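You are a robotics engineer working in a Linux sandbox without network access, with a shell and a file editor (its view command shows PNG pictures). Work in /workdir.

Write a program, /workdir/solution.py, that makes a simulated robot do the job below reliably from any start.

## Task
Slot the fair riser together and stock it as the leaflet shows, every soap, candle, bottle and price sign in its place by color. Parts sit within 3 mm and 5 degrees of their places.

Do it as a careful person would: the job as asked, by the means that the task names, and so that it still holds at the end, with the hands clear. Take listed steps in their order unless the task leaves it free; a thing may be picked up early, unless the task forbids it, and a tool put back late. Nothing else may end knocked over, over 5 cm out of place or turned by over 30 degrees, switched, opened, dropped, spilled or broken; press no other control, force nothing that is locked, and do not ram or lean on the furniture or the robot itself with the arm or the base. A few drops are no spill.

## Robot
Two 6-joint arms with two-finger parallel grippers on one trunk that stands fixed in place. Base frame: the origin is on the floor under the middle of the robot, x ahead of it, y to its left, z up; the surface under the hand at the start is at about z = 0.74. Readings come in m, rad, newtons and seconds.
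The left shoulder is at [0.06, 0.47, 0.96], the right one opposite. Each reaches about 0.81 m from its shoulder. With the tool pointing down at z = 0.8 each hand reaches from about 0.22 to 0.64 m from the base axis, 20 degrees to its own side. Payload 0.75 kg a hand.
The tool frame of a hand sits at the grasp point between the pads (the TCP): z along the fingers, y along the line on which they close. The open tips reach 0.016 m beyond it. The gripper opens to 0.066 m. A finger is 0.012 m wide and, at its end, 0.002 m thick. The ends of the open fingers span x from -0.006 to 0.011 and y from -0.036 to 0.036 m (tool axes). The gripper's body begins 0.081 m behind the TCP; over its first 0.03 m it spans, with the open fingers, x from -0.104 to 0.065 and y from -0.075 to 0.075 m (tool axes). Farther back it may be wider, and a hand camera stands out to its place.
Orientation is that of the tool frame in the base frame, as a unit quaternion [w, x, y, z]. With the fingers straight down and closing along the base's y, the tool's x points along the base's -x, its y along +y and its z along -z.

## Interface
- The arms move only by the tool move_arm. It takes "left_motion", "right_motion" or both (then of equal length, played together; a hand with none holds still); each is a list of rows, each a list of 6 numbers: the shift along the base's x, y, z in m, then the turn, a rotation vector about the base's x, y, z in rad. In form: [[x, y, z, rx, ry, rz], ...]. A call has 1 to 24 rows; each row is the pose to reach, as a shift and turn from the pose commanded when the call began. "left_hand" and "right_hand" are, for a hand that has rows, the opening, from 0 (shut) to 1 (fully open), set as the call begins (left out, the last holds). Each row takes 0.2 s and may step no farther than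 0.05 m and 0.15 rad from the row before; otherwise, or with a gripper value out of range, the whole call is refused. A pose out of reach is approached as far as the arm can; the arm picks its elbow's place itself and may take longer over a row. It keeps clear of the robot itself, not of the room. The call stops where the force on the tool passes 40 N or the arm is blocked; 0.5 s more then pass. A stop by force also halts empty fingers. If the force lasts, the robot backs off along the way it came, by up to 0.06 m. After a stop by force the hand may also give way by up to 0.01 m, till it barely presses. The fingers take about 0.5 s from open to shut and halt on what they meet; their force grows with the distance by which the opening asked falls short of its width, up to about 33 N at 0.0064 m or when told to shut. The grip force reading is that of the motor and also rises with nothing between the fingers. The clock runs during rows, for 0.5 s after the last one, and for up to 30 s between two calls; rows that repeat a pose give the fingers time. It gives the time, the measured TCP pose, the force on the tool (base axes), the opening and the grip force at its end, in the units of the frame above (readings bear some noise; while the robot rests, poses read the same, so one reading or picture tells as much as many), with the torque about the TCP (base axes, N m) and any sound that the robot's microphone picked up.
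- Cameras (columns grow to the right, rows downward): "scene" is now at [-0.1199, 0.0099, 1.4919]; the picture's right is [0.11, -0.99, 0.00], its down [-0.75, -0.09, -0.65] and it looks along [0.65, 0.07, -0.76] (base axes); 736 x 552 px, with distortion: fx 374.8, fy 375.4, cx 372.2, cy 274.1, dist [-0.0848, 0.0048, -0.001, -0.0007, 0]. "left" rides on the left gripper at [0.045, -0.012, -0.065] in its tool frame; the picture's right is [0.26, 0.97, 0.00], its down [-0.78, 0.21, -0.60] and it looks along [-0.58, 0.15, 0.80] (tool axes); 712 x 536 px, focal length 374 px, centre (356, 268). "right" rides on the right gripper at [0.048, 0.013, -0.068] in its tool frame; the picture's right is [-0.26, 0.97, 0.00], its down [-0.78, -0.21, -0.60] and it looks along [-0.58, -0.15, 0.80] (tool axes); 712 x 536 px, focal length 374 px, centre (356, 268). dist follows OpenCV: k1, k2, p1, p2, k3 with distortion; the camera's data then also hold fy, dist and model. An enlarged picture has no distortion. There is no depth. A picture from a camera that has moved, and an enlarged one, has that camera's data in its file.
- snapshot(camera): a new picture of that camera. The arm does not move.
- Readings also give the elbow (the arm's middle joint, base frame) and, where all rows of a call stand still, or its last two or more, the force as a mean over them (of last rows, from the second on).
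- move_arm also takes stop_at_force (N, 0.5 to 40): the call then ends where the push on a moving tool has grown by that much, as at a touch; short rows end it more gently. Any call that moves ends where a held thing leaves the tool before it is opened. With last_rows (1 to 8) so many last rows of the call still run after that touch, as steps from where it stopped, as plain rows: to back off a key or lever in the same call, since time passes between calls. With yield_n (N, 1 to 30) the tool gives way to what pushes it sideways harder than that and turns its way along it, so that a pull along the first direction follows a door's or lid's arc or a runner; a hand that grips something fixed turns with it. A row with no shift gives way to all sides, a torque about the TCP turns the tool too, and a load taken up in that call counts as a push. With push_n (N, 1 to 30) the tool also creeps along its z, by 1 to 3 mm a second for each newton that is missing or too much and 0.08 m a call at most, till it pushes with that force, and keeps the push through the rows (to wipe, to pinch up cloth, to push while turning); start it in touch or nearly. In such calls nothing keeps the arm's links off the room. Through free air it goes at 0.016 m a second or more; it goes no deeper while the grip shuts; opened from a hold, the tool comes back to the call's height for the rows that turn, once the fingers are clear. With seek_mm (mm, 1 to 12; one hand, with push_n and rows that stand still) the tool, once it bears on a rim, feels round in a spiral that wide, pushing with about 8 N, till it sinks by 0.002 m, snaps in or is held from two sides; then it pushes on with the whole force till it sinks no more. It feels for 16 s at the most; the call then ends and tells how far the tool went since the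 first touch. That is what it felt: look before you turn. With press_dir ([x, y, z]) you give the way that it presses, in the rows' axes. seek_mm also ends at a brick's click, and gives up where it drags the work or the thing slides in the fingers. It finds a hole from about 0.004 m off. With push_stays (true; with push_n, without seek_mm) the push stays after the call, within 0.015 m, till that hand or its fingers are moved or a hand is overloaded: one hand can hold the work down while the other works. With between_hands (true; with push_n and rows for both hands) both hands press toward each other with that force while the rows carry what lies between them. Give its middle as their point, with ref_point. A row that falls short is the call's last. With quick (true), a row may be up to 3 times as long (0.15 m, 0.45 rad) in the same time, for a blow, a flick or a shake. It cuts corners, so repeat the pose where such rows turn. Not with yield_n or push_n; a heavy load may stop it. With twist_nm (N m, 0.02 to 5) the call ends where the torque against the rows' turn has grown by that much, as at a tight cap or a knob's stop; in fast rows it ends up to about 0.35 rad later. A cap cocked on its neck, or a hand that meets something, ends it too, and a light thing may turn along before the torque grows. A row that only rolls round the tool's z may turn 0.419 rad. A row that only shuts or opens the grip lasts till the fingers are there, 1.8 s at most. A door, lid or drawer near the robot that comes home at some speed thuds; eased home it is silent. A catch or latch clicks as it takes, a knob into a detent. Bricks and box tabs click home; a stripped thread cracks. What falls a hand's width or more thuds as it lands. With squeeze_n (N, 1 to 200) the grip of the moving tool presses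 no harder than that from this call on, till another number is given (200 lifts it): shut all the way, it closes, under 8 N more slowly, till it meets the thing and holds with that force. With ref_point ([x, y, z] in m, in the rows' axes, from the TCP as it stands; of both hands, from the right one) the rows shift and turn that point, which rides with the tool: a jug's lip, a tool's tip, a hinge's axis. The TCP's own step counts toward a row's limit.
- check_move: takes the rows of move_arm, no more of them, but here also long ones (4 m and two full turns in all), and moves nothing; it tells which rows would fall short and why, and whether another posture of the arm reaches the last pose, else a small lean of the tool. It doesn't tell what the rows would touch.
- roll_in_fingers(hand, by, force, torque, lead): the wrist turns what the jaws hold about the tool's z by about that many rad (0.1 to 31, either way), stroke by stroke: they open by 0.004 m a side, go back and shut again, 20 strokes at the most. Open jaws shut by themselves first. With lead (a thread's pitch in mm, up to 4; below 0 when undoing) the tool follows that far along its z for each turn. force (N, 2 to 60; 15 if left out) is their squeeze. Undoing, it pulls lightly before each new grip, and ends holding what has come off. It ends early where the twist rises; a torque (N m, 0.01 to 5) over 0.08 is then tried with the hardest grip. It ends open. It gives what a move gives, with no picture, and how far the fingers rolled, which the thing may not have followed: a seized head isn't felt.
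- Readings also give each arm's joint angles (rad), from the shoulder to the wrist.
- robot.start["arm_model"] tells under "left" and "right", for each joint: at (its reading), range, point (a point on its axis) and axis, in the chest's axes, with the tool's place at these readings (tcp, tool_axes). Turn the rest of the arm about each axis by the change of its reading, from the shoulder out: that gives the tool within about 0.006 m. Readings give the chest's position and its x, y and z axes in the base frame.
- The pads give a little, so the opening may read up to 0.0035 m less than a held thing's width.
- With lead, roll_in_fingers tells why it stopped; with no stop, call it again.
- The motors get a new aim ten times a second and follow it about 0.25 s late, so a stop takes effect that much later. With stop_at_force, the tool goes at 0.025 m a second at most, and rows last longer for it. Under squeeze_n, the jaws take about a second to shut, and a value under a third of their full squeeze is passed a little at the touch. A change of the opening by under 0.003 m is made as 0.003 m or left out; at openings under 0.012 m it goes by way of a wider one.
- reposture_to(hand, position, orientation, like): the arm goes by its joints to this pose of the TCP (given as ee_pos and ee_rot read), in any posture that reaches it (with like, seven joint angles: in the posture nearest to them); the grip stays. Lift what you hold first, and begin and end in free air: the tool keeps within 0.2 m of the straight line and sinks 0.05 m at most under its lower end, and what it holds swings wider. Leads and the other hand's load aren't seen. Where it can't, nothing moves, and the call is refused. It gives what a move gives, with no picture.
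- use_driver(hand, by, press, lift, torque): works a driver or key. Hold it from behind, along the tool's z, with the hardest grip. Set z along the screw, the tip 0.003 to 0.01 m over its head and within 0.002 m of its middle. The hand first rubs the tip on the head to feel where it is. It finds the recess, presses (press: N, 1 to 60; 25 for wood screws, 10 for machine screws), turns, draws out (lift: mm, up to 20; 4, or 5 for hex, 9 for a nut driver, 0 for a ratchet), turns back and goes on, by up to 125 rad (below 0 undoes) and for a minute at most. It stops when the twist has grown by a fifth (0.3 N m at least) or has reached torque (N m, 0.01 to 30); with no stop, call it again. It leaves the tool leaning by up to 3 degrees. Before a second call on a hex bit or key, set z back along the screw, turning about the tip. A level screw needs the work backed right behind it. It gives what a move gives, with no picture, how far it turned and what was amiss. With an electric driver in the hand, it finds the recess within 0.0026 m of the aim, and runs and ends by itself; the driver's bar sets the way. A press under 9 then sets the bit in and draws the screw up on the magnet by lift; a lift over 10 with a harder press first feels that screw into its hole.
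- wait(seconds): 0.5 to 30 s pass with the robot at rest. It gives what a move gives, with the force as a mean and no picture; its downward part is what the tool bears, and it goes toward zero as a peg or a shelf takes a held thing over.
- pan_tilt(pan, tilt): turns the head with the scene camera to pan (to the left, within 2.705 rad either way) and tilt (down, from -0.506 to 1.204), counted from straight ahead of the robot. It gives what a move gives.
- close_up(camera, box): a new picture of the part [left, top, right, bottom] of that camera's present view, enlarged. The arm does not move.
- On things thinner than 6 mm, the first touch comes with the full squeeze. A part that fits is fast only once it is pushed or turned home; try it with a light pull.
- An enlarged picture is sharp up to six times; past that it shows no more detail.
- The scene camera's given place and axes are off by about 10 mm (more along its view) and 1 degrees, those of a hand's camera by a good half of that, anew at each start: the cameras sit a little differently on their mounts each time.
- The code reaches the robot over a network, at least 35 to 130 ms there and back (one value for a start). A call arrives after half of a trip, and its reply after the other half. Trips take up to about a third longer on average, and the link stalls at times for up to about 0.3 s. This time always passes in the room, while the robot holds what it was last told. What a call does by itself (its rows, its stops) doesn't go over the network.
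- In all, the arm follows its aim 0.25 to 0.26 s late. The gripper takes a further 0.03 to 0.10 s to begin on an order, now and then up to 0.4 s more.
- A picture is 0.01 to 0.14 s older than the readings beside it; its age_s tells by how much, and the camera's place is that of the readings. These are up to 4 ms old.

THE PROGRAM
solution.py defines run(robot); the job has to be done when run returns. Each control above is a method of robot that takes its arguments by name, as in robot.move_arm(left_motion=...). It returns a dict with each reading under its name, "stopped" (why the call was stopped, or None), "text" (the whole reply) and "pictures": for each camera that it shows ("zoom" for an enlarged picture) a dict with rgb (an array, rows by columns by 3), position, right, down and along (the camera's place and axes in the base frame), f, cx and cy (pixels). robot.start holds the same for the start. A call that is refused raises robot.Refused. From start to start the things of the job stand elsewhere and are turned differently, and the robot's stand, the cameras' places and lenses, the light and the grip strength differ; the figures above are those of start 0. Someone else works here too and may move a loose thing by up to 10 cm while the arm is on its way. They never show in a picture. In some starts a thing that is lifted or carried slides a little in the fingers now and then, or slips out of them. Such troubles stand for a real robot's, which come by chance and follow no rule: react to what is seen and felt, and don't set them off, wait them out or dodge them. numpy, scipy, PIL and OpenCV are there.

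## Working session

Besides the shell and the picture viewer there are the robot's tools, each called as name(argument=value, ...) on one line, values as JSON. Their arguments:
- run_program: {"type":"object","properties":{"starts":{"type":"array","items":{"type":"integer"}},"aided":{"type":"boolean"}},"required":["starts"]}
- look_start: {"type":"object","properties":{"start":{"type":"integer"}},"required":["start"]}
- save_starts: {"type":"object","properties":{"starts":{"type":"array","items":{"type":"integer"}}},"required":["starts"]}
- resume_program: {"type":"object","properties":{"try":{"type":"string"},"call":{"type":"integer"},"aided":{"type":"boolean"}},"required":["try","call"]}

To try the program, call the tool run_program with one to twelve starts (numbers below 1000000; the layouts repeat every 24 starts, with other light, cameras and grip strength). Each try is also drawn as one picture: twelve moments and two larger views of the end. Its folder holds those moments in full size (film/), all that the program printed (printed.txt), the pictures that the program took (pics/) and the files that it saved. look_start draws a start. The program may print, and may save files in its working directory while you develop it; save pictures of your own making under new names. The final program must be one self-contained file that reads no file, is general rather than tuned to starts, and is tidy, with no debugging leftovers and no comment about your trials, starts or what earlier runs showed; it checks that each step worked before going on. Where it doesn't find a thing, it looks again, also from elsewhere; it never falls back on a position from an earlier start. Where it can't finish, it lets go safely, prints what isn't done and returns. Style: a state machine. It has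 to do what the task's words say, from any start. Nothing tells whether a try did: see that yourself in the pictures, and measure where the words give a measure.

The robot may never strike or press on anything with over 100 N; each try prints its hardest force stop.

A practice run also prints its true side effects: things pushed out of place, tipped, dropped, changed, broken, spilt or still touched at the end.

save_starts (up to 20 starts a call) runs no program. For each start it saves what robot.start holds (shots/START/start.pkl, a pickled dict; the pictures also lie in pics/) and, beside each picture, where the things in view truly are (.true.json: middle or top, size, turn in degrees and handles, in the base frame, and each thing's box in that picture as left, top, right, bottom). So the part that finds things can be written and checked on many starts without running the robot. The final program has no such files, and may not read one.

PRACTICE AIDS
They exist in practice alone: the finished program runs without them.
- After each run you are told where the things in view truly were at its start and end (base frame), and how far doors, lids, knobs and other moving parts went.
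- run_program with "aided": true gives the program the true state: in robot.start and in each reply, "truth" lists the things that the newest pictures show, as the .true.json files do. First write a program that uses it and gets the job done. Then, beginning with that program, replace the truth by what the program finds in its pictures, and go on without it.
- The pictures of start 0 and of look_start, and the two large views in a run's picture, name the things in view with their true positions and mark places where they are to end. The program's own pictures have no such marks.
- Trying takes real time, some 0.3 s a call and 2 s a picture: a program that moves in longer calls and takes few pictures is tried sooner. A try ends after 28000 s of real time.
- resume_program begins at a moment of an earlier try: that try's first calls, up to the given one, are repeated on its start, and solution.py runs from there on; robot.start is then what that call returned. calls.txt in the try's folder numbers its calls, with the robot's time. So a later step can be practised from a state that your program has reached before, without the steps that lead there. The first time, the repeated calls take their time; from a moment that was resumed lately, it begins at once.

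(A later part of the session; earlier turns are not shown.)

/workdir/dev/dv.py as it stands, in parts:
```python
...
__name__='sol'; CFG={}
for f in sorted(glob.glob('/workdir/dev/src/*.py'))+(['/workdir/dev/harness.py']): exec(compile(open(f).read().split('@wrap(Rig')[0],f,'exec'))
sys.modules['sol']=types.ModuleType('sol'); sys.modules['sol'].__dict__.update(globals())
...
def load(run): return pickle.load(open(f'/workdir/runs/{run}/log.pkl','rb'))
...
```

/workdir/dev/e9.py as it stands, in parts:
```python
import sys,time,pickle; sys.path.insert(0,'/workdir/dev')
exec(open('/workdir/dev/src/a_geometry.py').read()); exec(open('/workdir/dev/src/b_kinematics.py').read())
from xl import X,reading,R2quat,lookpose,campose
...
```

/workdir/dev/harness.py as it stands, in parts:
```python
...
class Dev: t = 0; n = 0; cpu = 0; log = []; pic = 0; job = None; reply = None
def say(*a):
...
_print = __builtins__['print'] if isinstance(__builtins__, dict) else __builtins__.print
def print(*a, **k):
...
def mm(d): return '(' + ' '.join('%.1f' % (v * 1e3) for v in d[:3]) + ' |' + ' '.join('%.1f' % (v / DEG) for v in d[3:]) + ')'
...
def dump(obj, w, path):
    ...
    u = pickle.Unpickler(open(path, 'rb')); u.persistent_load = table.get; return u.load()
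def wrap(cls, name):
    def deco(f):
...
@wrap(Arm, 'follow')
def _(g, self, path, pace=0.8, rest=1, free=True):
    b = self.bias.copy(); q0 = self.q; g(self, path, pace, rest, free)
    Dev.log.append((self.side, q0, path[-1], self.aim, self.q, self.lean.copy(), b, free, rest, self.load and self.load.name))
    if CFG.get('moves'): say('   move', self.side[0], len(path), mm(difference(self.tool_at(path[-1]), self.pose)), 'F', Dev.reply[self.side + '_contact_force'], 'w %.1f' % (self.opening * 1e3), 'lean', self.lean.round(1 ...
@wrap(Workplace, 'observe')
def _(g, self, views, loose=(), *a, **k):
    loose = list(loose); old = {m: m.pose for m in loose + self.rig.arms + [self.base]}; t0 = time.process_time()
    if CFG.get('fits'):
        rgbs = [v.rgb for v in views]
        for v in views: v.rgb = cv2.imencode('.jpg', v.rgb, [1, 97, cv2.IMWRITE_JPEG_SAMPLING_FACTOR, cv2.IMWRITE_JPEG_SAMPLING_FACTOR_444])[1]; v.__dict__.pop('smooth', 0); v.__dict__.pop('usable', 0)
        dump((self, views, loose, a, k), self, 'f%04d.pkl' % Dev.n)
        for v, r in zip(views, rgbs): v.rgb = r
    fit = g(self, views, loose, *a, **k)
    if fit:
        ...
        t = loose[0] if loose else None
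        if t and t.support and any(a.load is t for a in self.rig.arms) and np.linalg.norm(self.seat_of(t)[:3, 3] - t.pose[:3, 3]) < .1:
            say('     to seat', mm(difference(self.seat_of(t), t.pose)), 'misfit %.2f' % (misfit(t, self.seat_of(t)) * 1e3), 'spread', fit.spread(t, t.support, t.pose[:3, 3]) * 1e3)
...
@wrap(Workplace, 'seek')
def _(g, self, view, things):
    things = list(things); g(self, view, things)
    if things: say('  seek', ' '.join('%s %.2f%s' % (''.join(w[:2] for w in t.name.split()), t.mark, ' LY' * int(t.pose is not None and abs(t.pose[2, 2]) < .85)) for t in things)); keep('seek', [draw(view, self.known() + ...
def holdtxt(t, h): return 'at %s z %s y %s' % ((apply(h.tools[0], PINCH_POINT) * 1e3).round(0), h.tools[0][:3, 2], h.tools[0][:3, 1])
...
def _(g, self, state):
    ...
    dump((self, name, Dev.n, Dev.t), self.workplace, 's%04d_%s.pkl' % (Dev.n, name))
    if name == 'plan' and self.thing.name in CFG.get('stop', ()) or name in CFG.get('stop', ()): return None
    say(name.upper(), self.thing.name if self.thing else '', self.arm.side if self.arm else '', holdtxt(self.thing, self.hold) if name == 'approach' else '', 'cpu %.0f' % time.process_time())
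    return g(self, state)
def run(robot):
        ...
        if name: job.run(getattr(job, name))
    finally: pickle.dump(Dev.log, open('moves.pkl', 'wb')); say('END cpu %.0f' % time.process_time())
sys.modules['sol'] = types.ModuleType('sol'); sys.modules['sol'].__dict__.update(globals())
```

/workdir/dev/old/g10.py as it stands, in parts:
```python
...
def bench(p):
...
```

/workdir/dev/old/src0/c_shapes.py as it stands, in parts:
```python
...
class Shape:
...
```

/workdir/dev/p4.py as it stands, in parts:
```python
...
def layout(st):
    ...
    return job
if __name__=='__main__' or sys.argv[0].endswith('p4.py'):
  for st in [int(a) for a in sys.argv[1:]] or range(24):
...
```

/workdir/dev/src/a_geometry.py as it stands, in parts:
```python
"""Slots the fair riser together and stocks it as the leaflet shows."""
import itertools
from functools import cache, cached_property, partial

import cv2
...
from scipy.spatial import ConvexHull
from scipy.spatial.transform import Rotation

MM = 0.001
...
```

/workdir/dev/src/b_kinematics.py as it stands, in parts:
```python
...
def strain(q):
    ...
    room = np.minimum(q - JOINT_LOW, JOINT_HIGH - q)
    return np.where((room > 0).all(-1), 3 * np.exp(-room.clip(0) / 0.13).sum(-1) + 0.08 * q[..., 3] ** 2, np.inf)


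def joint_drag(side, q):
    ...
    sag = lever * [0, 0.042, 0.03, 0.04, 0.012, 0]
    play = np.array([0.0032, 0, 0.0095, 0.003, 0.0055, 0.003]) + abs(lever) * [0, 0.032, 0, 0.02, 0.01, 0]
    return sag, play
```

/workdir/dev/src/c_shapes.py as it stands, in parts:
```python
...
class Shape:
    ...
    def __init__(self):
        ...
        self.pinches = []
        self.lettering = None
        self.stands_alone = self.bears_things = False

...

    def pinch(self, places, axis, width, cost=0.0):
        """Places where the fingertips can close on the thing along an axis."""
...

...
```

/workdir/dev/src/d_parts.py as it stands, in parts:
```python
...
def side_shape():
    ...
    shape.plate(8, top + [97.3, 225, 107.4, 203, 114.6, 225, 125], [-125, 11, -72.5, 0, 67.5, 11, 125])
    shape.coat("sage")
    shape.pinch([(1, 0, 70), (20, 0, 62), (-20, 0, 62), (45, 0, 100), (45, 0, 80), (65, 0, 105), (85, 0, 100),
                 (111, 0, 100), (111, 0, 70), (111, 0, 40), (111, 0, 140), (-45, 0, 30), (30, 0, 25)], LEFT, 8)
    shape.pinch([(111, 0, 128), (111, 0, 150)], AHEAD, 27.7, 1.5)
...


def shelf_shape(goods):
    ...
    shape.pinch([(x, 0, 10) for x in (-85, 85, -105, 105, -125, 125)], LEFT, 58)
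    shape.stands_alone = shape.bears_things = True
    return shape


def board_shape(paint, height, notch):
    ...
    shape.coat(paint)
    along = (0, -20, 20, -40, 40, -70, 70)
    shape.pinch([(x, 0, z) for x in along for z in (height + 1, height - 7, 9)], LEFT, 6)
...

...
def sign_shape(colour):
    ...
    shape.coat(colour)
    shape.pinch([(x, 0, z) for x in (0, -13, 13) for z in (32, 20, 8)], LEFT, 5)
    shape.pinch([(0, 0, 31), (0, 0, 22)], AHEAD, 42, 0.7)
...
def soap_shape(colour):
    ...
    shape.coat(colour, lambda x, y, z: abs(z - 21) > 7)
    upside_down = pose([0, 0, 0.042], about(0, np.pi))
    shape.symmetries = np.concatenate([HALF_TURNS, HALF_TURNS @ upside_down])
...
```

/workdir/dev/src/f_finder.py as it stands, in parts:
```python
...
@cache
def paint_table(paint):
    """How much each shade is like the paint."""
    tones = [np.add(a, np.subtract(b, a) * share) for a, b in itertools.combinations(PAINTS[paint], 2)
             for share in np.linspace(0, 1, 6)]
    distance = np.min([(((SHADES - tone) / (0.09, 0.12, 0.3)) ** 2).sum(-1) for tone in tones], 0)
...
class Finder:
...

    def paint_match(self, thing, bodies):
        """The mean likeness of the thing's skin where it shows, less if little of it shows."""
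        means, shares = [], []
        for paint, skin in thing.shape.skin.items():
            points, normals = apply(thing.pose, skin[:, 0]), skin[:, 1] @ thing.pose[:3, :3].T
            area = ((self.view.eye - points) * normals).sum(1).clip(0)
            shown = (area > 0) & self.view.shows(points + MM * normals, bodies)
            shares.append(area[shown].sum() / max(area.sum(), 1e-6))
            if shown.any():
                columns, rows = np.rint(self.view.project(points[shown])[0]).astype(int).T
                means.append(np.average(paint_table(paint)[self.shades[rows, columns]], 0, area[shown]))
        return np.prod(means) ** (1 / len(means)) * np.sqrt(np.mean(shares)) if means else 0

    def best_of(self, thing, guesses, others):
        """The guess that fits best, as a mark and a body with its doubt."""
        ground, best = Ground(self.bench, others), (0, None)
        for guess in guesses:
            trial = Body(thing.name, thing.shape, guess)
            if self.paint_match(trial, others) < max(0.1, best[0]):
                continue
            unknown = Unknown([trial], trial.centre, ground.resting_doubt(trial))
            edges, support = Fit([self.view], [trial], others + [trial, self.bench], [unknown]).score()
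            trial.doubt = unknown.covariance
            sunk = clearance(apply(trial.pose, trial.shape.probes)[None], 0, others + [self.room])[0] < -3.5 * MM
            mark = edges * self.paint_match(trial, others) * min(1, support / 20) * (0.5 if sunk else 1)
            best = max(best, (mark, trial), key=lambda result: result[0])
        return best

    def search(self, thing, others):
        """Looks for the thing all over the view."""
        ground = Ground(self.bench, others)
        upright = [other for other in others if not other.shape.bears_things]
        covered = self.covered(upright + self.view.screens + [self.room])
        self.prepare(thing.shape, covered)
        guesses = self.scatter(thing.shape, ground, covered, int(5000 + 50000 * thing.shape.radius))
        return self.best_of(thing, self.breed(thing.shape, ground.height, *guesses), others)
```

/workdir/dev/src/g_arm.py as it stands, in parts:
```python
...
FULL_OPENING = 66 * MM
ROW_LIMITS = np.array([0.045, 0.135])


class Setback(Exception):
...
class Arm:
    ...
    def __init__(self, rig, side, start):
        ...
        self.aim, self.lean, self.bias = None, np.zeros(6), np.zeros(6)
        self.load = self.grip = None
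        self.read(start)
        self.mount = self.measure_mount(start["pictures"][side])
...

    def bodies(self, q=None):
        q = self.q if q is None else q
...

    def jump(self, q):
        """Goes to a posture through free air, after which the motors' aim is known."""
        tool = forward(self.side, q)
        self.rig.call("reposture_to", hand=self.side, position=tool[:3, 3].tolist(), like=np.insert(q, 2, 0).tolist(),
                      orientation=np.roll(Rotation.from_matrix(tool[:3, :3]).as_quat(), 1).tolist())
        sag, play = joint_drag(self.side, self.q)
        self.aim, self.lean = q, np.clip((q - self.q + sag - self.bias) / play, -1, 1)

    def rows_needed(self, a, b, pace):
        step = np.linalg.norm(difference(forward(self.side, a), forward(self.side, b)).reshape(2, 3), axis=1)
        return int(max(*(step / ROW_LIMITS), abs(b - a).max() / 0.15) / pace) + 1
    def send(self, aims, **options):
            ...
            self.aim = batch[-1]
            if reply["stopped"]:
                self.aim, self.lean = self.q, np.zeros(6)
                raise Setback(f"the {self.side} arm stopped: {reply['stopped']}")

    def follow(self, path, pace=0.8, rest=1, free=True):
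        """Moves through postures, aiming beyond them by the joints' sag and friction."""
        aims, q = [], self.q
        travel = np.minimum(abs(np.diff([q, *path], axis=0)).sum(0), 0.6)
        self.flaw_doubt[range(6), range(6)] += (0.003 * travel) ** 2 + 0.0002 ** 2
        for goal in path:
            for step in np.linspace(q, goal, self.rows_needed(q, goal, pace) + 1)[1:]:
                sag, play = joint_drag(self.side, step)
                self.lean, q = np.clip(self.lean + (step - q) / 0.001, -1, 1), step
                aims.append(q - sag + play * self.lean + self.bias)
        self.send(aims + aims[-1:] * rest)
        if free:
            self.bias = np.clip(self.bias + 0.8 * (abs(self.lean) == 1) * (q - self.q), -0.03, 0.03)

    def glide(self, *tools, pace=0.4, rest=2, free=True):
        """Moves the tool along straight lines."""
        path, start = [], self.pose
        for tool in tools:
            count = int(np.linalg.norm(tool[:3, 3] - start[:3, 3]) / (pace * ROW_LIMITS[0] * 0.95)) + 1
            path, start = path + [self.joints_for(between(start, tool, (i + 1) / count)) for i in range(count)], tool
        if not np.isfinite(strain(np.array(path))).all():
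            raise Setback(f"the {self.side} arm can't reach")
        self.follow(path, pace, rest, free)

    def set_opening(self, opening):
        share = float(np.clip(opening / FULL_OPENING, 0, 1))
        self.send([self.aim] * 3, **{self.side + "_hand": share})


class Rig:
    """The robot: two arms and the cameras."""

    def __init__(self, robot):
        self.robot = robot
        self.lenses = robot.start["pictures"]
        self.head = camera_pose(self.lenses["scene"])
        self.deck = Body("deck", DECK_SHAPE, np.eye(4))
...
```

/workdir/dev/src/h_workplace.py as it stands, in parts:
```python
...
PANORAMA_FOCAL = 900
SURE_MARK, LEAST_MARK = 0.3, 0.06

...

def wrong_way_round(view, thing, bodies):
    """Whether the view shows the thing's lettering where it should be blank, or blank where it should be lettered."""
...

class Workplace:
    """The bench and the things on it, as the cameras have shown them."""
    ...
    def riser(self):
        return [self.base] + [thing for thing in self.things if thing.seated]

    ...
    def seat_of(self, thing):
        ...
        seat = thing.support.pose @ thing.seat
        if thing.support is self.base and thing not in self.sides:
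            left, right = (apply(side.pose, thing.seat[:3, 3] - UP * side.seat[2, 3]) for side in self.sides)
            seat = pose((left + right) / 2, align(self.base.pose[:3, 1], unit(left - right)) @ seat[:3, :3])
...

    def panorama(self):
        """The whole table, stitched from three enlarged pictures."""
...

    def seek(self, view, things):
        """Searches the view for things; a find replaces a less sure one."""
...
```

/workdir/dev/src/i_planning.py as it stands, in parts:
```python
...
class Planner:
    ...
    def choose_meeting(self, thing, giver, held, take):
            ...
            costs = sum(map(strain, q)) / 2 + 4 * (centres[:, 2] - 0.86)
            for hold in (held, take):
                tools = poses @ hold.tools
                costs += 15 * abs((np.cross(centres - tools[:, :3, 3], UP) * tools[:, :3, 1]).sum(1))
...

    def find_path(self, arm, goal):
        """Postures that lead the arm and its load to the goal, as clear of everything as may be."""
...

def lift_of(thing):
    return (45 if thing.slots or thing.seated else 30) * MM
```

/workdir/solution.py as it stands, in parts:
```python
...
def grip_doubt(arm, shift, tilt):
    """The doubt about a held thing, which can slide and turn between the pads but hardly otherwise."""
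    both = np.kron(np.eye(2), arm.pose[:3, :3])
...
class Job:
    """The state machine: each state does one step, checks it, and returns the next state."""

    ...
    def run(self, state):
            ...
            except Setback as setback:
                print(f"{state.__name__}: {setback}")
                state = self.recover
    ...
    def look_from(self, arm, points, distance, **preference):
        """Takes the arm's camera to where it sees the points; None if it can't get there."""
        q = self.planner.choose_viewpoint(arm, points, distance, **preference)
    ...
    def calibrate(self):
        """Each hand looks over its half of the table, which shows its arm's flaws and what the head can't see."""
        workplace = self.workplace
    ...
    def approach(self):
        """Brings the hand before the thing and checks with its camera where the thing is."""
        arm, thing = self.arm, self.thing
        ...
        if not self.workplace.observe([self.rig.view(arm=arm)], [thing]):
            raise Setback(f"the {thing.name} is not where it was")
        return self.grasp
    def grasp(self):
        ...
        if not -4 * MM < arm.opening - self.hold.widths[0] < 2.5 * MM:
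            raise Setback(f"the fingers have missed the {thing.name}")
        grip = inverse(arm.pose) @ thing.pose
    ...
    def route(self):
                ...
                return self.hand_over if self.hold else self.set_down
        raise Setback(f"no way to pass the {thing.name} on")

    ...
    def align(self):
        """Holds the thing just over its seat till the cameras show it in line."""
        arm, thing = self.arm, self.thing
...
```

```bash
cd /workdir/dev; python - <<'E'
import re
def sub(f,a,b,cnt=1):
    s=open('src/'+f).read(); assert s.count(a)>=1,(f,a); open('src/'+f,'w').write(s.replace(a,b) if cnt==0 else s.replace(a,b,cnt))
def between(f,a,b,new):
    s=open('src/'+f).read(); i=s.index(a); j=s.index(b,i) if b else len(s); open('src/'+f,'w').write(s[:i]+new+s[j:])

sub('b_kinematics.py',"play = np.array([0.0032, 0, 0.0095, 0.003, 0.0055, 0.003]) + abs(lever) * [0, 0.032, 0, 0.02, 0.01, 0]",
    "play = np.array([0.0023, 0, 0.006, 0.0016, 0.0033, 0.0025]) + abs(lever) * [0, 0.028, 0, 0.01, 0.006, 0]")
sub('b_kinematics.py',"+ 0.08 * q[..., 3] ** 2, np.inf)","+ q ** 2 @ (0, 0, 0, 0.08, 0, 0.04), np.inf)")

# shapes: feet
sub('c_shapes.py',"""        self.lettering = None
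""","""        self.feet = np.zeros((1, 3))
        self.lettering = None
""")
sub('c_shapes.py',"""    def pinch(self,""","""    def set_feet(self, x0, x1):
        \"\"\"The two ends of what has to be in line with the seat.\"\"\"
        self.feet = np.outer((x0, x1), AHEAD) * MM

    def pinch(self,""")
sub('d_parts.py','''    shape.coat("sage")
''','''    shape.coat("sage")
    shape.set_feet(-72.5, 67.5)
''')
sub('d_parts.py','''    shape.stands_alone = shape.bears_things = True
''','''    shape.pinch([(x, y, 6) for x in (0, -63, 63) for y in (-20, 20)], UP, 12, 2)
    shape.set_feet(-136, 136)
    shape.stands_alone = shape.bears_things = True
''')
sub('d_parts.py','''    along = (0, -20''','''    shape.set_feet(-136, 136)
    along = (0, -20''')
sub('d_parts.py','''    shape.pinch([(x, 0, z) for x in (0, -13, 13)''','''    shape.set_feet(-21, 21)
    shape.pinch([(x, 0, z) for x in (0, -13, 13)''')
sub('d_parts.py','''    upside_down = pose(''','''    shape.set_feet(-23, 23)
    upside_down = pose(''')

# finder
between('f_finder.py','    def paint_match(self','    def search(self','''    def paint_match(self, thing, bodies):
        """The mean likeness of the thing's skin where it shows, and the share of it that shows."""
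        means, shares = [], []
        for paint, skin in thing.shape.skin.items():
            points, normals = apply(thing.pose, skin[:, 0]), skin[:, 1] @ thing.pose[:3, :3].T
            area = ((self.view.eye - points) * normals).sum(1).clip(0)
            shown = (area > 0) & self.view.shows(points + MM * normals, bodies)
            shares.append(area[shown].sum() / max(area.sum(), 1e-6))
            if shown.any():
                columns, rows = np.rint(self.view.project(points[shown])[0]).astype(int).T
                means.append(np.average(paint_table(paint)[self.shades[rows, columns]], 0, area[shown]))
        return np.prod(means) ** (1 / len(means)) if means else 0, np.mean(shares)

    def painted(self, thing, bodies):
        likeness, share = self.paint_match(thing, bodies)
        return likeness * np.sqrt(share)

    def best_of(self, thing, guesses, others, solids=()):
        """The guess that fits best, as a mark and a body with its doubt; it should not be sunk in the solids."""
        ground, best = Ground(self.bench, others), (0, None)
        for guess in guesses:
            trial = Body(thing.name, thing.shape, guess)
            if self.painted(trial, others) < max(0.1, best[0]):
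                continue
            unknown = Unknown([trial], trial.centre, SEATED_DOUBT if thing.seated else ground.resting_doubt(trial))
            edges, support = Fit([self.view], [trial], others + [trial, self.bench], [unknown]).score()
            trial.doubt = unknown.covariance
            sunk = clearance(apply(trial.pose, trial.shape.probes)[None], 0, solids)[0] < -3.5 * MM
            mark = edges * self.painted(trial, others) * min(1, support / 20) * (0.5 if sunk else 1)
            best = max(best, (mark, trial), key=lambda result: result[0])
        return best

''')
sub('f_finder.py',"self.breed(thing.shape, ground.height, *guesses), others)","self.breed(thing.shape, ground.height, *guesses), others, others + [self.room])")
sub('f_finder.py',"\n\n@cache\ndef paint_table","SEATED_DOUBT = doubt(1.5, 1.5)\n\n\n@cache\ndef paint_table")

# arm
sub('g_arm.py',"ROW_LIMITS = np.array([0.045, 0.135])\n","ROW_LIMITS = np.array([0.045, 0.135])\nLEAST_STROKE = np.array([0.006, 0.01, 0.014, 0.014, 0.014, 0.01])\n")
sub('g_arm.py',"""        self.load = self.grip = None
""","""        self.load = self.grip = self.width = None
        self.adrift = True
""")
sub('g_arm.py',"""    def bodies(self, q=None):""","""    def has_lost_load(self):
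        return self.load is not None and self.opening < self.width - 3 * MM

    def bodies(self, q=None):""")
between('g_arm.py','    def jump(self','    def rows_needed','''    def jump(self, q):
        """Goes to a posture through free air, after which the motors' aim is known."""
        sag, play = joint_drag(self.side, q)
        tool = forward(self.side, q - sag)
        self.rig.call("reposture_to", hand=self.side, position=tool[:3, 3].tolist(), like=np.insert(q, 2, 0).tolist(),
                      orientation=np.roll(Rotation.from_matrix(tool[:3, :3]).as_quat(), 1).tolist())
        self.aim, self.lean, self.adrift = q - sag, np.clip((q - self.q) / play, -1, 1), False
        self.bias = np.zeros(6)

''')
between('g_arm.py','            if reply["stopped"]:','class Rig','''            if reply["stopped"]:
                self.aim, self.lean, self.adrift = self.q, np.zeros(6), True
                raise Setback(f"the {self.side} arm stopped: {reply['stopped']}")
            if self.has_lost_load():
                raise Setback(f"the {self.load.name} has slipped from the fingers")

    def follow(self, path, pace=0.9, rest=1, learning=0.5):
        """Moves through postures, aiming beyond them by the joints' sag and friction and by a learnt bias."""
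        aims, q = [], self.q
        travel = np.minimum(abs(np.diff([q, *path], axis=0)).sum(0), 0.6)
        self.flaw_doubt[range(6), range(6)] += (0.003 * travel) ** 2 + 0.0002 ** 2
        for goal in path:
            for step in np.linspace(q, goal, self.rows_needed(q, goal, pace) + 1)[1:]:
                sag, play = joint_drag(self.side, step)
                self.lean, q = np.clip(self.lean + (step - q) / 0.001, -1, 1), step
                aims.append(q - sag + play * self.lean + self.bias)
        self.send(aims + aims[-1:] * rest)
        self.bias = np.clip(self.bias + learning * (abs(self.lean) == 1) * (q - self.q), -0.03, 0.03)

    def reaches(self, tool):
        return np.isfinite(strain(self.joints_for(tool)))

    def glide(self, *tools, pace=0.4, rest=2, learning=0.5):
        """Moves the tool along straight lines."""
        path, start = [], self.pose
        for tool in tools:
            count = int(np.linalg.norm(tool[:3, 3] - start[:3, 3]) / (pace * ROW_LIMITS[0] * 0.95)) + 1
            path, start = path + [self.joints_for(between(start, tool, (i + 1) / count)) for i in range(count)], tool
        if (np.array(path) < JOINT_LOW - 0.05).any() or (np.array(path) > JOINT_HIGH + 0.05).any():
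            raise Setback(f"the {self.side} arm can't reach")
        self.follow(path, pace, rest, learning)

    def settle(self, tool, learning):
        """Rises and comes down to the pose with every joint sliding one way, which friction makes repeatable."""
        q = self.joints_for(tool)
        stroke = q - self.joints_for(shifted(tool, UP * 14 * MM))
        top = q - np.sign(stroke + 0.002) * np.maximum(abs(stroke), LEAST_STROKE)
        self.follow([top, top, q], 0.5, 2, learning)

    def nudge(self, shift):
        """Shifts the aim and leaves the joints leaning on their friction as they are."""
        self.send([self.aim + self.joints_for(shifted(self.pose, shift)) - self.q] * 3)

    def set_opening(self, opening):
        share = float(np.clip(opening / FULL_OPENING, 0, 1))
        self.send([self.aim] * 3, **{self.side + "_hand": share})


''')

# workplace
between('h_workplace.py','SURE_MARK, LEAST','def wrong_way_round','''SURE_MARK, FAIR_MARK, LEAST_MARK = 0.3, 0.12, 0.06


class Thing(Body):
    """A part of the kit, due at a step of the leaflet, which belongs at `seat` in the frame of `support`.

    It may wait in one of `slots`. It enters `depth` millimetres and is let go `drop` millimetres short of that.
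    """

    def __init__(self, step, name, shape, support=None, seat=None, depth=0, slots=(), drop=0):
        super().__init__(name, shape)
        self.step, self.support, self.seat, self.slots = step, support, seat, slots
        self.depth, self.drop = depth * MM, drop * MM
        self.mark, self.last_place = 0, None
        self.seated = False

    def lose(self):
        if self.pose is not None:
            self.last_place = self.centre
        self.pose, self.mark, self.seated = None, 0, False


def kit():
    """The parts in the order of the leaflet's steps."""
    base = Thing(1, "base", base_shape())
    side = side_shape()
    things = [base] + [Thing(2, f"{name} side", side, base, place(0, y, 3), 11, RACK_SLOTS)
                       for name, y in (("left", 136), ("right", -136))]
    shelves = {goods: Thing(3, f"{goods} shelf", shelf_shape(goods), base, place(x, 0, z + 3, -90), 12)
               for goods, (x, z) in STEPS.items()}
    things += shelves.values()
    things.append(Thing(4, "header", header_shape(), base, place(111, 0, 186, 90), 42, RACK_SLOTS))
    things.append(Thing(4, "rail", rail_shape(), base, place(-111, 0, 14, 90), 25, RACK_SLOTS, drop=7))
    for step, goods, shape in ((5, "bottle", bottle_shape), (5, "candle", candle_shape), (6, "soap", soap_shape)):
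        things += [Thing(step, f"{colour} {goods}", shape(colour), shelves[goods], place(x, 0, POCKET_FLOOR), 5)
                   for colour, x in zip(COLOURS[goods], POCKETS_X)]
    return things + [Thing(7, f"{colour} sign", sign_shape(colour), shelves[goods], place(SIGN_X, 0, SIGN_FLOOR),
                           12 - SIGN_FLOOR, HOLDER_SLOTS) for goods, colour in SIGN_COLOURS.items()]


def apart(shape, a, b):
    """How far and by what angle two poses of a shape differ, symmetries aside."""
    turns = (inverse(a) @ b @ shape.symmetries)[:, :3, :3]
    cosines = turns[:, 2, 2] if len(shape.feet) == 1 else (np.trace(turns, 0, 1, 2) - 1) / 2
    return np.linalg.norm(apply(a, shape.centre) - apply(b, shape.centre)), np.arccos(min(cosines.max(), 1))


''')
sub('h_workplace.py',"""    def panorama(self):""","""    def is_home(self, thing, shift=2.5 * MM, angle=4 * DEG):
        if thing.pose is None or thing.support is None or not self.is_ready_for(thing):
            return False
        return (np.array(apart(thing.shape, thing.pose, self.seat_of(thing))) < (shift, angle)).all()

    def bearers(self, thing):
        \"\"\"The parts that hold the thing when it is home.\"\"\"
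        return self.sides if thing.support is self.base and thing not in self.sides else [thing.support]

    def is_ready_for(self, thing):
        return all(bearer.seated for bearer in self.bearers(thing))

    def panorama(self):""")
sub('h_workplace.py',"return [self.base] + [thing for thing in self.things if thing.seated]","return [self.base] + [thing for thing in self.things[1:] if thing.seated]")
sub('h_workplace.py',"        if thing.support is self.base and thing not in self.sides:\n            left","        if self.bearers(thing) is self.sides:\n            left")
between('h_workplace.py','    def seek(self',None,'''    def seek(self, view, things, enough=SURE_MARK):
        """Checks the things as far as the view shows them, and searches it for those whose mark is not enough."""
        finder = Finder(view, self.bench, self.room, self.known())
        things = sorted(things, key=lambda t: (not t.shape.bears_things, -t.shape.radius.round(1), np.ptp(t.shape.box[:, 2])))
        guesses = {thing: [] if thing.pose is None else [thing.pose] for thing in things}
        for thing in things:
            others = self.known(but=thing)
            if thing.pose is not None and finder.paint_match(thing, others)[1] > 0.4:
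                mark, found = finder.best_of(thing, [thing.pose], others)
                if mark < min(FAIR_MARK, thing.mark / 2) or apart(thing.shape, thing.pose, found.pose)[0] > 6 * MM:
                    thing.lose()
        for thing in things:
            if thing.mark >= enough or thing.seated:
                continue
            others = self.known(but=thing)
            slots = [self.bench.pose @ slot for slot in thing.slots]
            guesses[thing] += [slot @ half_turn for slot in slots for half_turn in HALF_TURNS
                               if all(np.linalg.norm(slot[:3, 3] - other.pose[:3, 3]) > 15 * MM for other in others)]
            mark, found = finder.best_of(thing, guesses[thing], others)
            if mark < (FAIR_MARK if thing.slots else enough):
                mark, found = max((mark, found), finder.search(thing, others), key=lambda result: result[0])
            if mark > max(thing.mark, LEAST_MARK):
                thing.pose, thing.doubt, thing.mark = found.pose, found.doubt + doubt((2.5, 2.5, 0.5), (0.3, 0.3, 1)), mark
                if self.read_lettering([view], thing):
                    thing.pose = (finder.best_of(thing, [thing.pose], others)[1] or thing).pose

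    def read_lettering(self, views, thing):
        """Turns what is known of the thing round if its lettering shows that it faces the other way."""
        wrong = sum(lettering_vote(view, thing, self.known(but=thing)) for view in views) < -0.08
        if wrong:
            thing.pose = thing.pose @ HALF_TURNS[1]
        return wrong

    def observe(self, views, loose=(), least=0.45, scales=(1, 1, 2.5, 2.5, 5, 5)):
        """Fits the arms, the riser and the loose things to the views; None if the first of those doesn't match.

        Each further try allows the first loose thing to be farther off, by the scales.
        """
        loose = list(loose)
        arms = [arm for arm in self.rig.arms if arm.load in loose or any(view.arm is arm for view in views)]
        marks = [thing for thing in self.known() if thing in loose or thing.mark > SURE_MARK and thing.shape.radius > 0.1
                 and all(thing is not arm.load for arm in self.rig.arms)]
        for seed, scale in enumerate(scales):
            of_arms = [arm.unknown(views) for arm in arms]
            of_things = [Unknown(self.riser(), self.base.centre, self.base.doubt)] if self.base in marks else []
            of_things += [Unknown([thing], thing.centre, thing.doubt * (scale ** 2 if thing in loose[:1] else 1))
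                          for thing in marks if thing is not self.base and (thing in loose or not thing.seated)]
            unknowns = of_arms + of_things + [Unknown([view], view.eye, doubt(1, 0.1)) for view in views if not view.arm]
            before = {member: member.pose for unknown in unknowns for member in unknown.members}
            fit = Fit(views, marks + [self.bench], self.known() + [self.bench], unknowns, seed)
            if fit.score(*loose[:1])[0] >= least:
                for arm, unknown in zip(arms, of_arms):
                    arm.learn(unknown)
                for unknown in of_things:
                    unknown.members[0].doubt = unknown.covariance + doubt((0.2, 0.2, 0.05), (0.02, 0.02, 0.05))
                return fit
            for member, old_pose in before.items():
                member.pose = old_pose
        return None
''')
between('h_workplace.py','def wrong_way_round','class Workplace','''def lettering_vote(view, thing, bodies):
    """Above zero if the view shows the thing lettered and blank where it should be; below if the other way round."""
    if thing.shape.lettering is None:
        return 0
    area, normal = thing.shape.lettering
    spots = np.random.default_rng(0).uniform(area.min(0), area.max(0), (400, 3))
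    vote = 0
    for sign, half_turn in zip((1, -1), HALF_TURNS):
        points, outward = apply(thing.pose @ half_turn, spots), (thing.pose @ half_turn)[:3, :3] @ normal
        shown = view.shows(points + MM * outward, bodies)
        if shown.mean() > 0.6 and unit(view.eye - thing.centre) @ outward > 0.3:
            dark, light = np.percentile(sample(view.smooth, view.project(points[shown])[0][None]).mean(2), (4, 96))
            vote += sign * (1 - dark / light - 0.25)
    return vote


''')

# planner
sub('i_planning.py',"""            for hold in (held, take):
                tools = poses @ hold.tools""","""            costs += 0.15 * abs(q[0] - giver.q).sum(1) * (giver.load is not None)
            for hold in (held, take):
                tools = poses @ hold.tools""")
between('i_planning.py','    def find_path','def lift_of','''    def choose_drop(self, arm):
        """A tool pose that puts the arm's load, turned as it is, on a free part of the table."""
        thing, bodies = arm.load, self.workplace.obstacles(arm, but=arm.load)
        spots = apply(self.workplace.bench.pose, RANDOM.uniform((-0.15, -0.4, 0), (0.2, 0.4, 0), (1500, 3)))
        lowest = min(thing.box[:, 2].min(), arm.pose[2, 3] - 12 * MM)
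        foot = pose([*-thing.centre[:2], -lowest]) @ arm.pose
        tools = poses_from(spots, about(2, RANDOM.uniform(-np.pi, np.pi, len(spots)))) @ foot
        q = arm.joints_for(pose(UP * 12 * MM) @ tools)
        costs = strain(q) + strain(arm.joints_for(backed(tools, STAND_OFF)))
        order = np.argsort(costs)[:min(400, np.isfinite(costs).sum())]
        costs = costs[order] + crowding(arm.gaps(q[order], arm.opening, bodies, thing), 6 * MM, 4 * MM)
        return tools[order[costs.argmin()]] if np.isfinite(costs).any() else None

    def roadmap_nodes(self, arm, ends, count):
        """Postures from which a path may be made: above and behind both ends, and scattered in between."""
        tools = arm.tool_at(ends)
        ladders = [pose([-back, 0, up]) @ tools for up in (0.02, 0.05, 0.1, 0.2) for back in (0, 0.04, 0.1)]
        ladders += [pose(UP * up) @ backed(tools, back) for up in (0, 0.04) for back in (0.03, 0.07)]
        shares = (RANDOM.uniform(-0.1, 1.1, (count, 1)) + RANDOM.normal(0, 0.2, (count, 6))).clip(0, 1)
        shifts = RANDOM.uniform((-0.15, -0.08, 0), (0.05, 0.08, 0.3), (count, 3)) * RANDOM.random((count, 1)) ** 0.5
        scattered = poses_from(shifts, np.eye(3)) @ arm.tool_at(ends[0] + shares * (ends[1] - ends[0]))
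        nodes = arm.joints_for(np.concatenate(ladders + [scattered]))
        nodes[-count // 2:] += RANDOM.normal(0, 0.04, (-(-count // 2), 6)) / JOINT_LEVERS
        return nodes[np.isfinite(strain(nodes))]

    def find_path(self, arm, goal):
        """Postures that lead the arm and its load to the goal, as clear of everything as may be."""
        bodies, ends = self.workplace.obstacles(arm, but=arm.load), np.array([arm.q, goal])
        end_gaps = arm.gaps(ends, arm.opening, bodies, arm.load)

        def free(q):
            wanted = (end_gaps - 2 * MM + widening * joint_distances(q, ends)).min(1).clip(max=margin)
            return arm.gaps(q, arm.opening, bodies, arm.load) > wanted

        def joined(a, b):
            return free(np.linspace(a, b, int(joint_distances(a[None], b[None])[0, 0] / 0.012) + 3)[1:-1]).all()

        for margin, widening, count in ((0.025, 0.2, 250), (0.02, 0.08, 600), (0.01, 0.04, 900), (0.004, 0, 1500)):
            if joined(*ends):
                return ends[1:]
            nodes = self.roadmap_nodes(arm, ends, count)
            route = lazy_route(np.vstack([ends, nodes[free(nodes)]]), joined)
            if route is not None:
                path, i = [], 0
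                while i < len(route) - 1:
                    i = next(j for j in range(len(route) - 1, i, -1) if j == i + 1 or joined(route[i], route[j]))
                    path += [route[i]] * 2
                return np.array(path[:-1])
        raise Setback(f"no free path for the {arm.side} arm")


def joint_distances(a, b):
    return cdist(a * JOINT_LEVERS, b * JOINT_LEVERS)


def lazy_route(nodes, joined):
    """The shortest route from the first node to the second, testing only the links that it would use."""
    lengths = joint_distances(nodes, nodes)
    rank = lengths.argsort(1).argsort(1)
    near = rank <= np.where(np.arange(len(nodes)) < 2, 30, 10)[:, None]
    lengths, checked = (lengths + 0.01) * (near | near.T), set()
    for _ in range(150):
        before = shortest_path(lengths, "D", indices=1, return_predecessors=True)[1]
        if before[0] < 0:
            return None
        route = [0]
        while route[-1] != 1:
            route.append(before[route[-1]])
        for i, j in zip(route, route[1:]):
            if (i, j) not in checked and not joined(nodes[i], nodes[j]):
                lengths[i, j] = lengths[j, i] = 0
            checked.add((i, j))
        if lengths[route[:-1], route[1:]].all():
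            return nodes[route]
    return None


''')
sub('a_geometry.py',"from scipy.spatial.transform","from scipy.spatial.distance import cdist\nfrom scipy.spatial.transform")
sub('a_geometry.py',"import itertools\n","import itertools\nfrom collections import Counter\n")
E
cat > src/j_job.py <<'E'


# ---------------------------------------------------------------- the job

MOST_SETBACKS, MOST_MISSES = 14, 8
HOVER = 3 * MM
SEARCH_SPOTS = [(x, y) for x in (-140, 40, 170) for y in (-420, -210, 0, 210, 420)]


def misfit(thing, goal):
    """How far the thing's feet lie sideways from where the goal would put them."""
    feet = thing.shape.feet
    return abs((apply(thing.pose, feet) - apply(goal, feet))[:, :2]).max()


def doubt_about(thing, pivot, axes, covariance):
    """The covariance about the thing's centre of a motion that is given about a pivot and in other axes."""
    lever = np.eye(6)
    lever[:3, 3:] = np.cross(thing.centre - pivot, np.eye(3))
    change = lever @ np.kron(np.eye(2), axes)
    return change @ covariance @ change.T


def grip_doubt(arm, shift, tilt):
    """The doubt about a held thing, which can slide and turn between the pads but hardly otherwise."""
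    return doubt_about(arm.load, apply(arm.pose, PINCH_POINT), arm.pose[:3, :3], doubt((shift, 0.5, shift), (1.2, tilt, 1.2)))


def round_about(point, reach):
    return point + corners(-1, 1, -1, 1, -0.5, 0.5) * reach


class Job:
    """The state machine: each state does one step, checks it, and returns the next state."""

    def __init__(self, robot):
        self.rig = Rig(robot)
        self.workplace = Workplace(self.rig)
        self.planner = Planner(self.workplace)
        self.thing = self.arm = self.hold = self.seating = self.goal = None
        self.setbacks, self.misses = Counter(), 0

    def run(self, state):
        while state:
            try:
                state = self.enter(state)
            except Setback as setback:
                print(f"{state.__name__}: {setback}")
                self.setbacks[self.thing] += 1
                state = self.recover if self.setbacks[self.thing] < MOST_SETBACKS + 4 else self.report

    def enter(self, state):
        return state()

    # ---- moves and looks that the states share

    def travel(self, arm, q):
        if abs(q - arm.q).max() > 0.04:
            arm.follow(self.planner.find_path(arm, q))

    def park(self, arm):
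        q = solve_joints(arm.side, PARKED[arm.side])
        self.travel(arm, q)
        if arm.adrift:
            arm.jump(q)

    def let_go(self, arm):
        """Opens the fingers a little and draws them back."""
        arm.hold(None)
        arm.set_opening(arm.opening + RELEASE_SPARE + 2 * MM)
        for share in (1, 0.7, 0.4):
            if arm.reaches(backed(arm.pose, STAND_OFF * share)):
                return arm.glide(backed(arm.pose, STAND_OFF * share), pace=0.35, rest=0, learning=0)

    def lift(self, arm, height):
        arm.glide(shifted(arm.pose, UP * height), pace=0.3, rest=0, learning=0)

    def look_from(self, arm, points, distance):
        """Takes the arm's camera to where it sees the points; None if it can't get there."""
        q = self.planner.choose_viewpoint(arm, points, distance)
        if q is None:
            return None
        self.park(self.rig.other(arm))
        self.travel(arm, q)
        if arm.opening < FULL_OPENING - 3 * MM:
            arm.set_opening(FULL_OPENING)
        return self.rig.view(arm=arm)

    def look_at_seat(self):
        """Finds how the thing lies to its seat; returns the views, or None if they don't show it."""
        thing, workplace = self.thing, self.workplace
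        points = np.vstack([round_about(point, 0.025) for point in (*thing.box, *apply(workplace.seat_of(thing), thing.shape.box))])
        views = [self.rig.view(points), self.rig.view(arm=self.arm)]
        bearers = [bearer for bearer in workplace.bearers(thing) if bearer is not workplace.base]
        return workplace.observe(views, [thing] + bearers) and views

    def measure_load(self):
        views = self.look_at_seat()
        if not views:
            raise Setback(f"the {self.thing.name} is not seen in the hand")
        return views

    def expect_jolt(self):
        """Widens the doubt about the base and about what holds the thing, which a touch may have shifted."""
        base = self.workplace.base
        base.doubt = base.doubt + doubt((1.2, 1.2, 0), (0, 0, 0.3))
        for bearer in self.workplace.bearers(self.thing):
            if bearer is not base:
                sway = doubt((0.4, 0.4, 0.1), (0.7 if bearer in self.workplace.sides else 0.1, 0.1, 0.15))
                bearer.doubt = doubt_about(bearer, bearer.pose[:3, 3], bearer.pose[:3, :3], sway)

    # ---- states: finding out what is to be done

    def survey(self):
        for arm in self.rig.arms:
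            arm.jump(solve_joints(arm.side, PARKED[arm.side]))
        self.rig.turn_head(0.1, 0.88)
        view = self.workplace.panorama()
        self.workplace.find_bench(view)
        self.workplace.seek(view, self.workplace.things)
        return self.calibrate

    def calibrate(self):
        """Each hand looks over its half of the table, which shows its arm's flaws and what the head can't see."""
        workplace = self.workplace
        for arm, spots in zip(self.rig.arms, (((-150, 60), (0, 330)), ((0, -190), (30, -400)))):
            for spot in (None, *spots):
                if spot:
                    view = self.look_from(arm, round_about((workplace.bench.pose @ place(*spot, 25))[:3, 3], 0.05), 0.27)
                else:
                    view = self.rig.view(arm=arm)
                if view and workplace.observe([view]):
                    workplace.seek(view, [thing for thing in workplace.things if thing.mark < SURE_MARK])
                    for thing in workplace.known():
                        workplace.read_lettering([view], thing)
        workplace.base.seated = True
        return self.review

    def review(self):
        """With the hands clear, checks that everything is where it was left."""
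        for arm in self.rig.arms:
            self.park(arm)
        view = self.workplace.panorama()
        self.workplace.observe([view])
        self.workplace.seek(view, self.workplace.things)
        return self.choose

    def choose(self):
        due = [thing for thing in self.workplace.things if not thing.seated]
        if not due:
            return None
        thing = self.thing = min(due, key=lambda t: (t.step, self.setbacks[t] // 2))
        if self.setbacks[thing] >= MOST_SETBACKS:
            return self.report
        unsure = thing.mark < SURE_MARK or self.setbacks[thing] or self.workplace.is_home(thing, 20 * MM, 20 * DEG)
        return self.locate if unsure else self.plan

    def locate(self):
        """Looks for the thing with a hand's camera: where it was last seen, then all over the table."""
        thing, workplace = self.thing, self.workplace
        spots = [(workplace.bench.pose @ place(*spot, 20))[:3, 3] for spot in SEARCH_SPOTS]
        last_place = thing.last_place if thing.pose is None else thing.centre
        if last_place is not None:
            spots = [last_place] + sorted(spots, key=lambda spot: np.linalg.norm(spot - last_place))
        thing.mark = min(thing.mark, FAIR_MARK)
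        for spot in spots:
            arms = sorted(self.rig.arms, key=lambda arm: np.linalg.norm(spot - SHOULDER[arm.side]))
            view = next(filter(None, (self.look_from(arm, round_about(spot, 0.04), 0.2 + thing.shape.radius / 2) for arm in arms)), None)
            if view:
                workplace.observe([view])
                workplace.seek(view, [thing], enough=1)
                if thing.mark > (FAIR_MARK + SURE_MARK) / 2 and workplace.observe([view], [thing], scales=(1, 1)):
                    break
        if thing.mark < FAIR_MARK:
            raise Setback(f"the {thing.name} is not found")
        thing.seated = thing is workplace.base or workplace.is_home(thing)
        return self.review if thing.seated else self.plan

    # ---- states: taking the thing

    def plan(self):
        self.seating = self.planner.seating_holds(self.thing)
        _, self.arm, self.hold = self.planner.choose_pick(self.thing, self.seating)
        self.park(self.rig.other(self.arm))
        return self.approach

    def approach(self):
        """Brings the hand before the thing and checks with its camera where the thing is."""
        arm, thing, giver = self.arm, self.thing, self.rig.other(self.arm)
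        self.travel(arm, arm.joints_for(backed(thing.pose @ self.hold.tools[0], STAND_OFF)))
        arm.set_opening(self.hold.openings(PICK_SPARE)[0])
        view, expected = self.rig.view(arm=arm), thing.pose
        if not giver.load:
            thing.doubt = thing.doubt + doubt((1.5, 1.5, 0.3), (0.2, 0.2, 1))
        if not self.workplace.observe([view], [thing], 0.5):
            raise Setback(f"the {thing.name} is not where it was")
        if not giver.load and self.workplace.read_lettering([view], thing):
            return self.plan
        if (np.array(apart(thing.shape, expected, thing.pose)) > (8 * MM, 10 * DEG)).any():
            return self.approach if giver.load else self.plan
        return self.grasp

    def grasp(self):
        arm, thing, giver = self.arm, self.thing, self.rig.other(self.arm)
        tool = thing.pose @ self.hold.tools[0]
        arm.glide(backed(tool, STAND_OFF * 0.8), backed(tool, 0.022), rest=1)
        arm.glide(tool, pace=0.3, rest=1)
        arm.set_opening(0)
        if not -4 * MM < arm.opening - self.hold.widths[0] < 2.5 * MM:
            raise Setback(f"the fingers have missed the {thing.name}")
        grip = inverse(arm.pose) @ thing.pose
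        pinch = apply(grip @ self.hold.tools[0], PINCH_POINT)
        squaring = pose(pinch * (1, 0, 1), align((grip @ self.hold.tools[0])[:3, 1], LEFT)) @ pose(-pinch)
        thing.pose, arm.width, self.misses = arm.pose @ squaring @ grip, arm.opening, 0
        arm.hold(thing)
        thing.doubt = grip_doubt(arm, 2, 2.5)
        if giver.load:
            self.let_go(giver)
            self.park(giver)
        else:
            self.lift(arm, lift_of(thing))
        return self.route

    def route(self):
        """Takes the thing to its seat if this hold suits that, else to where it can be taken anew."""
        arm, thing = self.arm, self.thing
        held = Holds([inverse(arm.grip)], [arm.width], [0])
        costs = self.planner.seat_costs(arm, thing, held)[:, 0] + lever_cost(thing.shape, held.tools[0])
        best = (costs.min(), None, None)
        for least, _, transfer in self.planner.transfers(thing) * 3:
            if best[0] > least + 3:
                best = min(best, transfer(thing, arm, held, self.seating) or best, key=lambda option: option[0])
        if not np.isfinite(best[0]):
            raise Setback(f"no way to pass the {thing.name} on")
        _, self.hold, self.goal = best
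        if self.goal is not None:
            return self.hand_over if self.hold else self.set_down
        thing.pose = thing.pose @ inverse(thing.shape.symmetries[costs.argmin()])
        arm.hold(thing)
        return self.bring

    def hand_over(self):
        self.travel(self.arm, self.arm.joints_for(self.goal @ inverse(self.arm.grip)))
        self.arm = self.rig.other(self.arm)
        return self.approach

    def set_down(self):
        self.lower(self.goal @ inverse(self.arm.grip))
        self.thing.pose, self.thing.doubt = self.goal, doubt((2.5, 2.5, 0.5), (0.4, 0.4, 3))
        return self.plan

    def lower(self, tool):
        arm = self.arm
        self.travel(arm, arm.joints_for(shifted(tool, UP * 0.03)))
        arm.glide(shifted(tool, UP * 0.01), pace=0.3, rest=1)
        arm.nudge(UP * (tool[2, 3] - arm.pose[2, 3] - 2 * MM))
        self.let_go(arm)

    # ---- states: seating the thing

    def bring(self):
        arm, thing = self.arm, self.thing
        entry = shifted(self.workplace.seat_of(thing), self.planner.entry_of(thing))
        self.travel(arm, arm.joints_for(entry @ inverse(arm.grip)))
        thing.doubt = grip_doubt(arm, 2.5, 3)
        self.expect_jolt()
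        if self.workplace.read_lettering(self.measure_load(), thing):
            arm.hold(thing)
            return self.route
        return self.align

    def align(self):
        """Holds the thing just over its seat till the cameras show it in line."""
        arm, thing, workplace = self.arm, self.thing, self.workplace
        for bearer in workplace.bearers(thing):
            bearer.seated = bearer is workplace.base or workplace.is_home(bearer, 4 * MM, 2.5 * DEG)
        if not workplace.is_ready_for(thing):
            return self.put_away
        rise = UP * (thing.depth + HOVER) + RANDOM.normal(0, min(self.misses // 2, 3) * 0.3 * MM, 3) * (1, 1, 0)
        for look in range(3):
            goal = shifted(workplace.seat_of(thing), rise)
            for attempt in range(7):
                if look and misfit(thing, goal) < (0.45 + 0.05 * attempt) * MM:
                    break
                arm.settle(goal @ inverse(arm.grip), 0.4 if look or attempt else 0.7)
                if not look and attempt:
                    break
            if look and not attempt:
                break
            if look < 2:
                thing.doubt = thing.doubt + grip_doubt(arm, 0.5, 0.5) / 10
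                self.measure_load()
        return self.insert

    def insert(self):
        arm, thing, workplace = self.arm, self.thing, self.workplace
        floor, top = workplace.seat_of(thing)[2, 3] + thing.drop, thing.pose[2, 3]
        heights, step = np.linspace(top, floor - 2 * MM, int((top - floor + 2 * MM) / 0.014) + 2, retstep=True)
        for height in heights[1:]:
            arm.nudge(UP * step)
            if thing.pose[2, 3] > height + 5 * MM:
                break
        thing.doubt = grip_doubt(arm, 1.5, 2)
        self.expect_jolt()
        self.measure_load()
        feet = apply(thing.pose, thing.shape.feet) - apply(workplace.seat_of(thing), thing.shape.feet) - UP * thing.drop
        if abs(feet).max() < 3 * MM:
            return self.release
        self.lift(arm, workplace.seat_of(thing)[2, 3] + thing.depth + 12 * MM - thing.pose[2, 3])
        self.misses += 1
        if self.misses >= MOST_MISSES:
            raise Setback(f"the {thing.name} does not go in")
        thing.doubt = grip_doubt(arm, 1, 1.5)
        self.expect_jolt()
        self.measure_load()
        return self.align

    def release(self):
        thing, workplace = self.thing, self.workplace
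        self.let_go(self.arm)
        thing.pose, thing.doubt = workplace.seat_of(thing), SEATED_DOUBT
        self.expect_jolt()
        thing.seated = bool(self.look_at_seat()) and workplace.is_home(thing)
        if not thing.seated:
            raise Setback(f"the {thing.name} has not stayed in its place")
        return self.review

    # ---- states: when something has gone wrong

    def recover(self):
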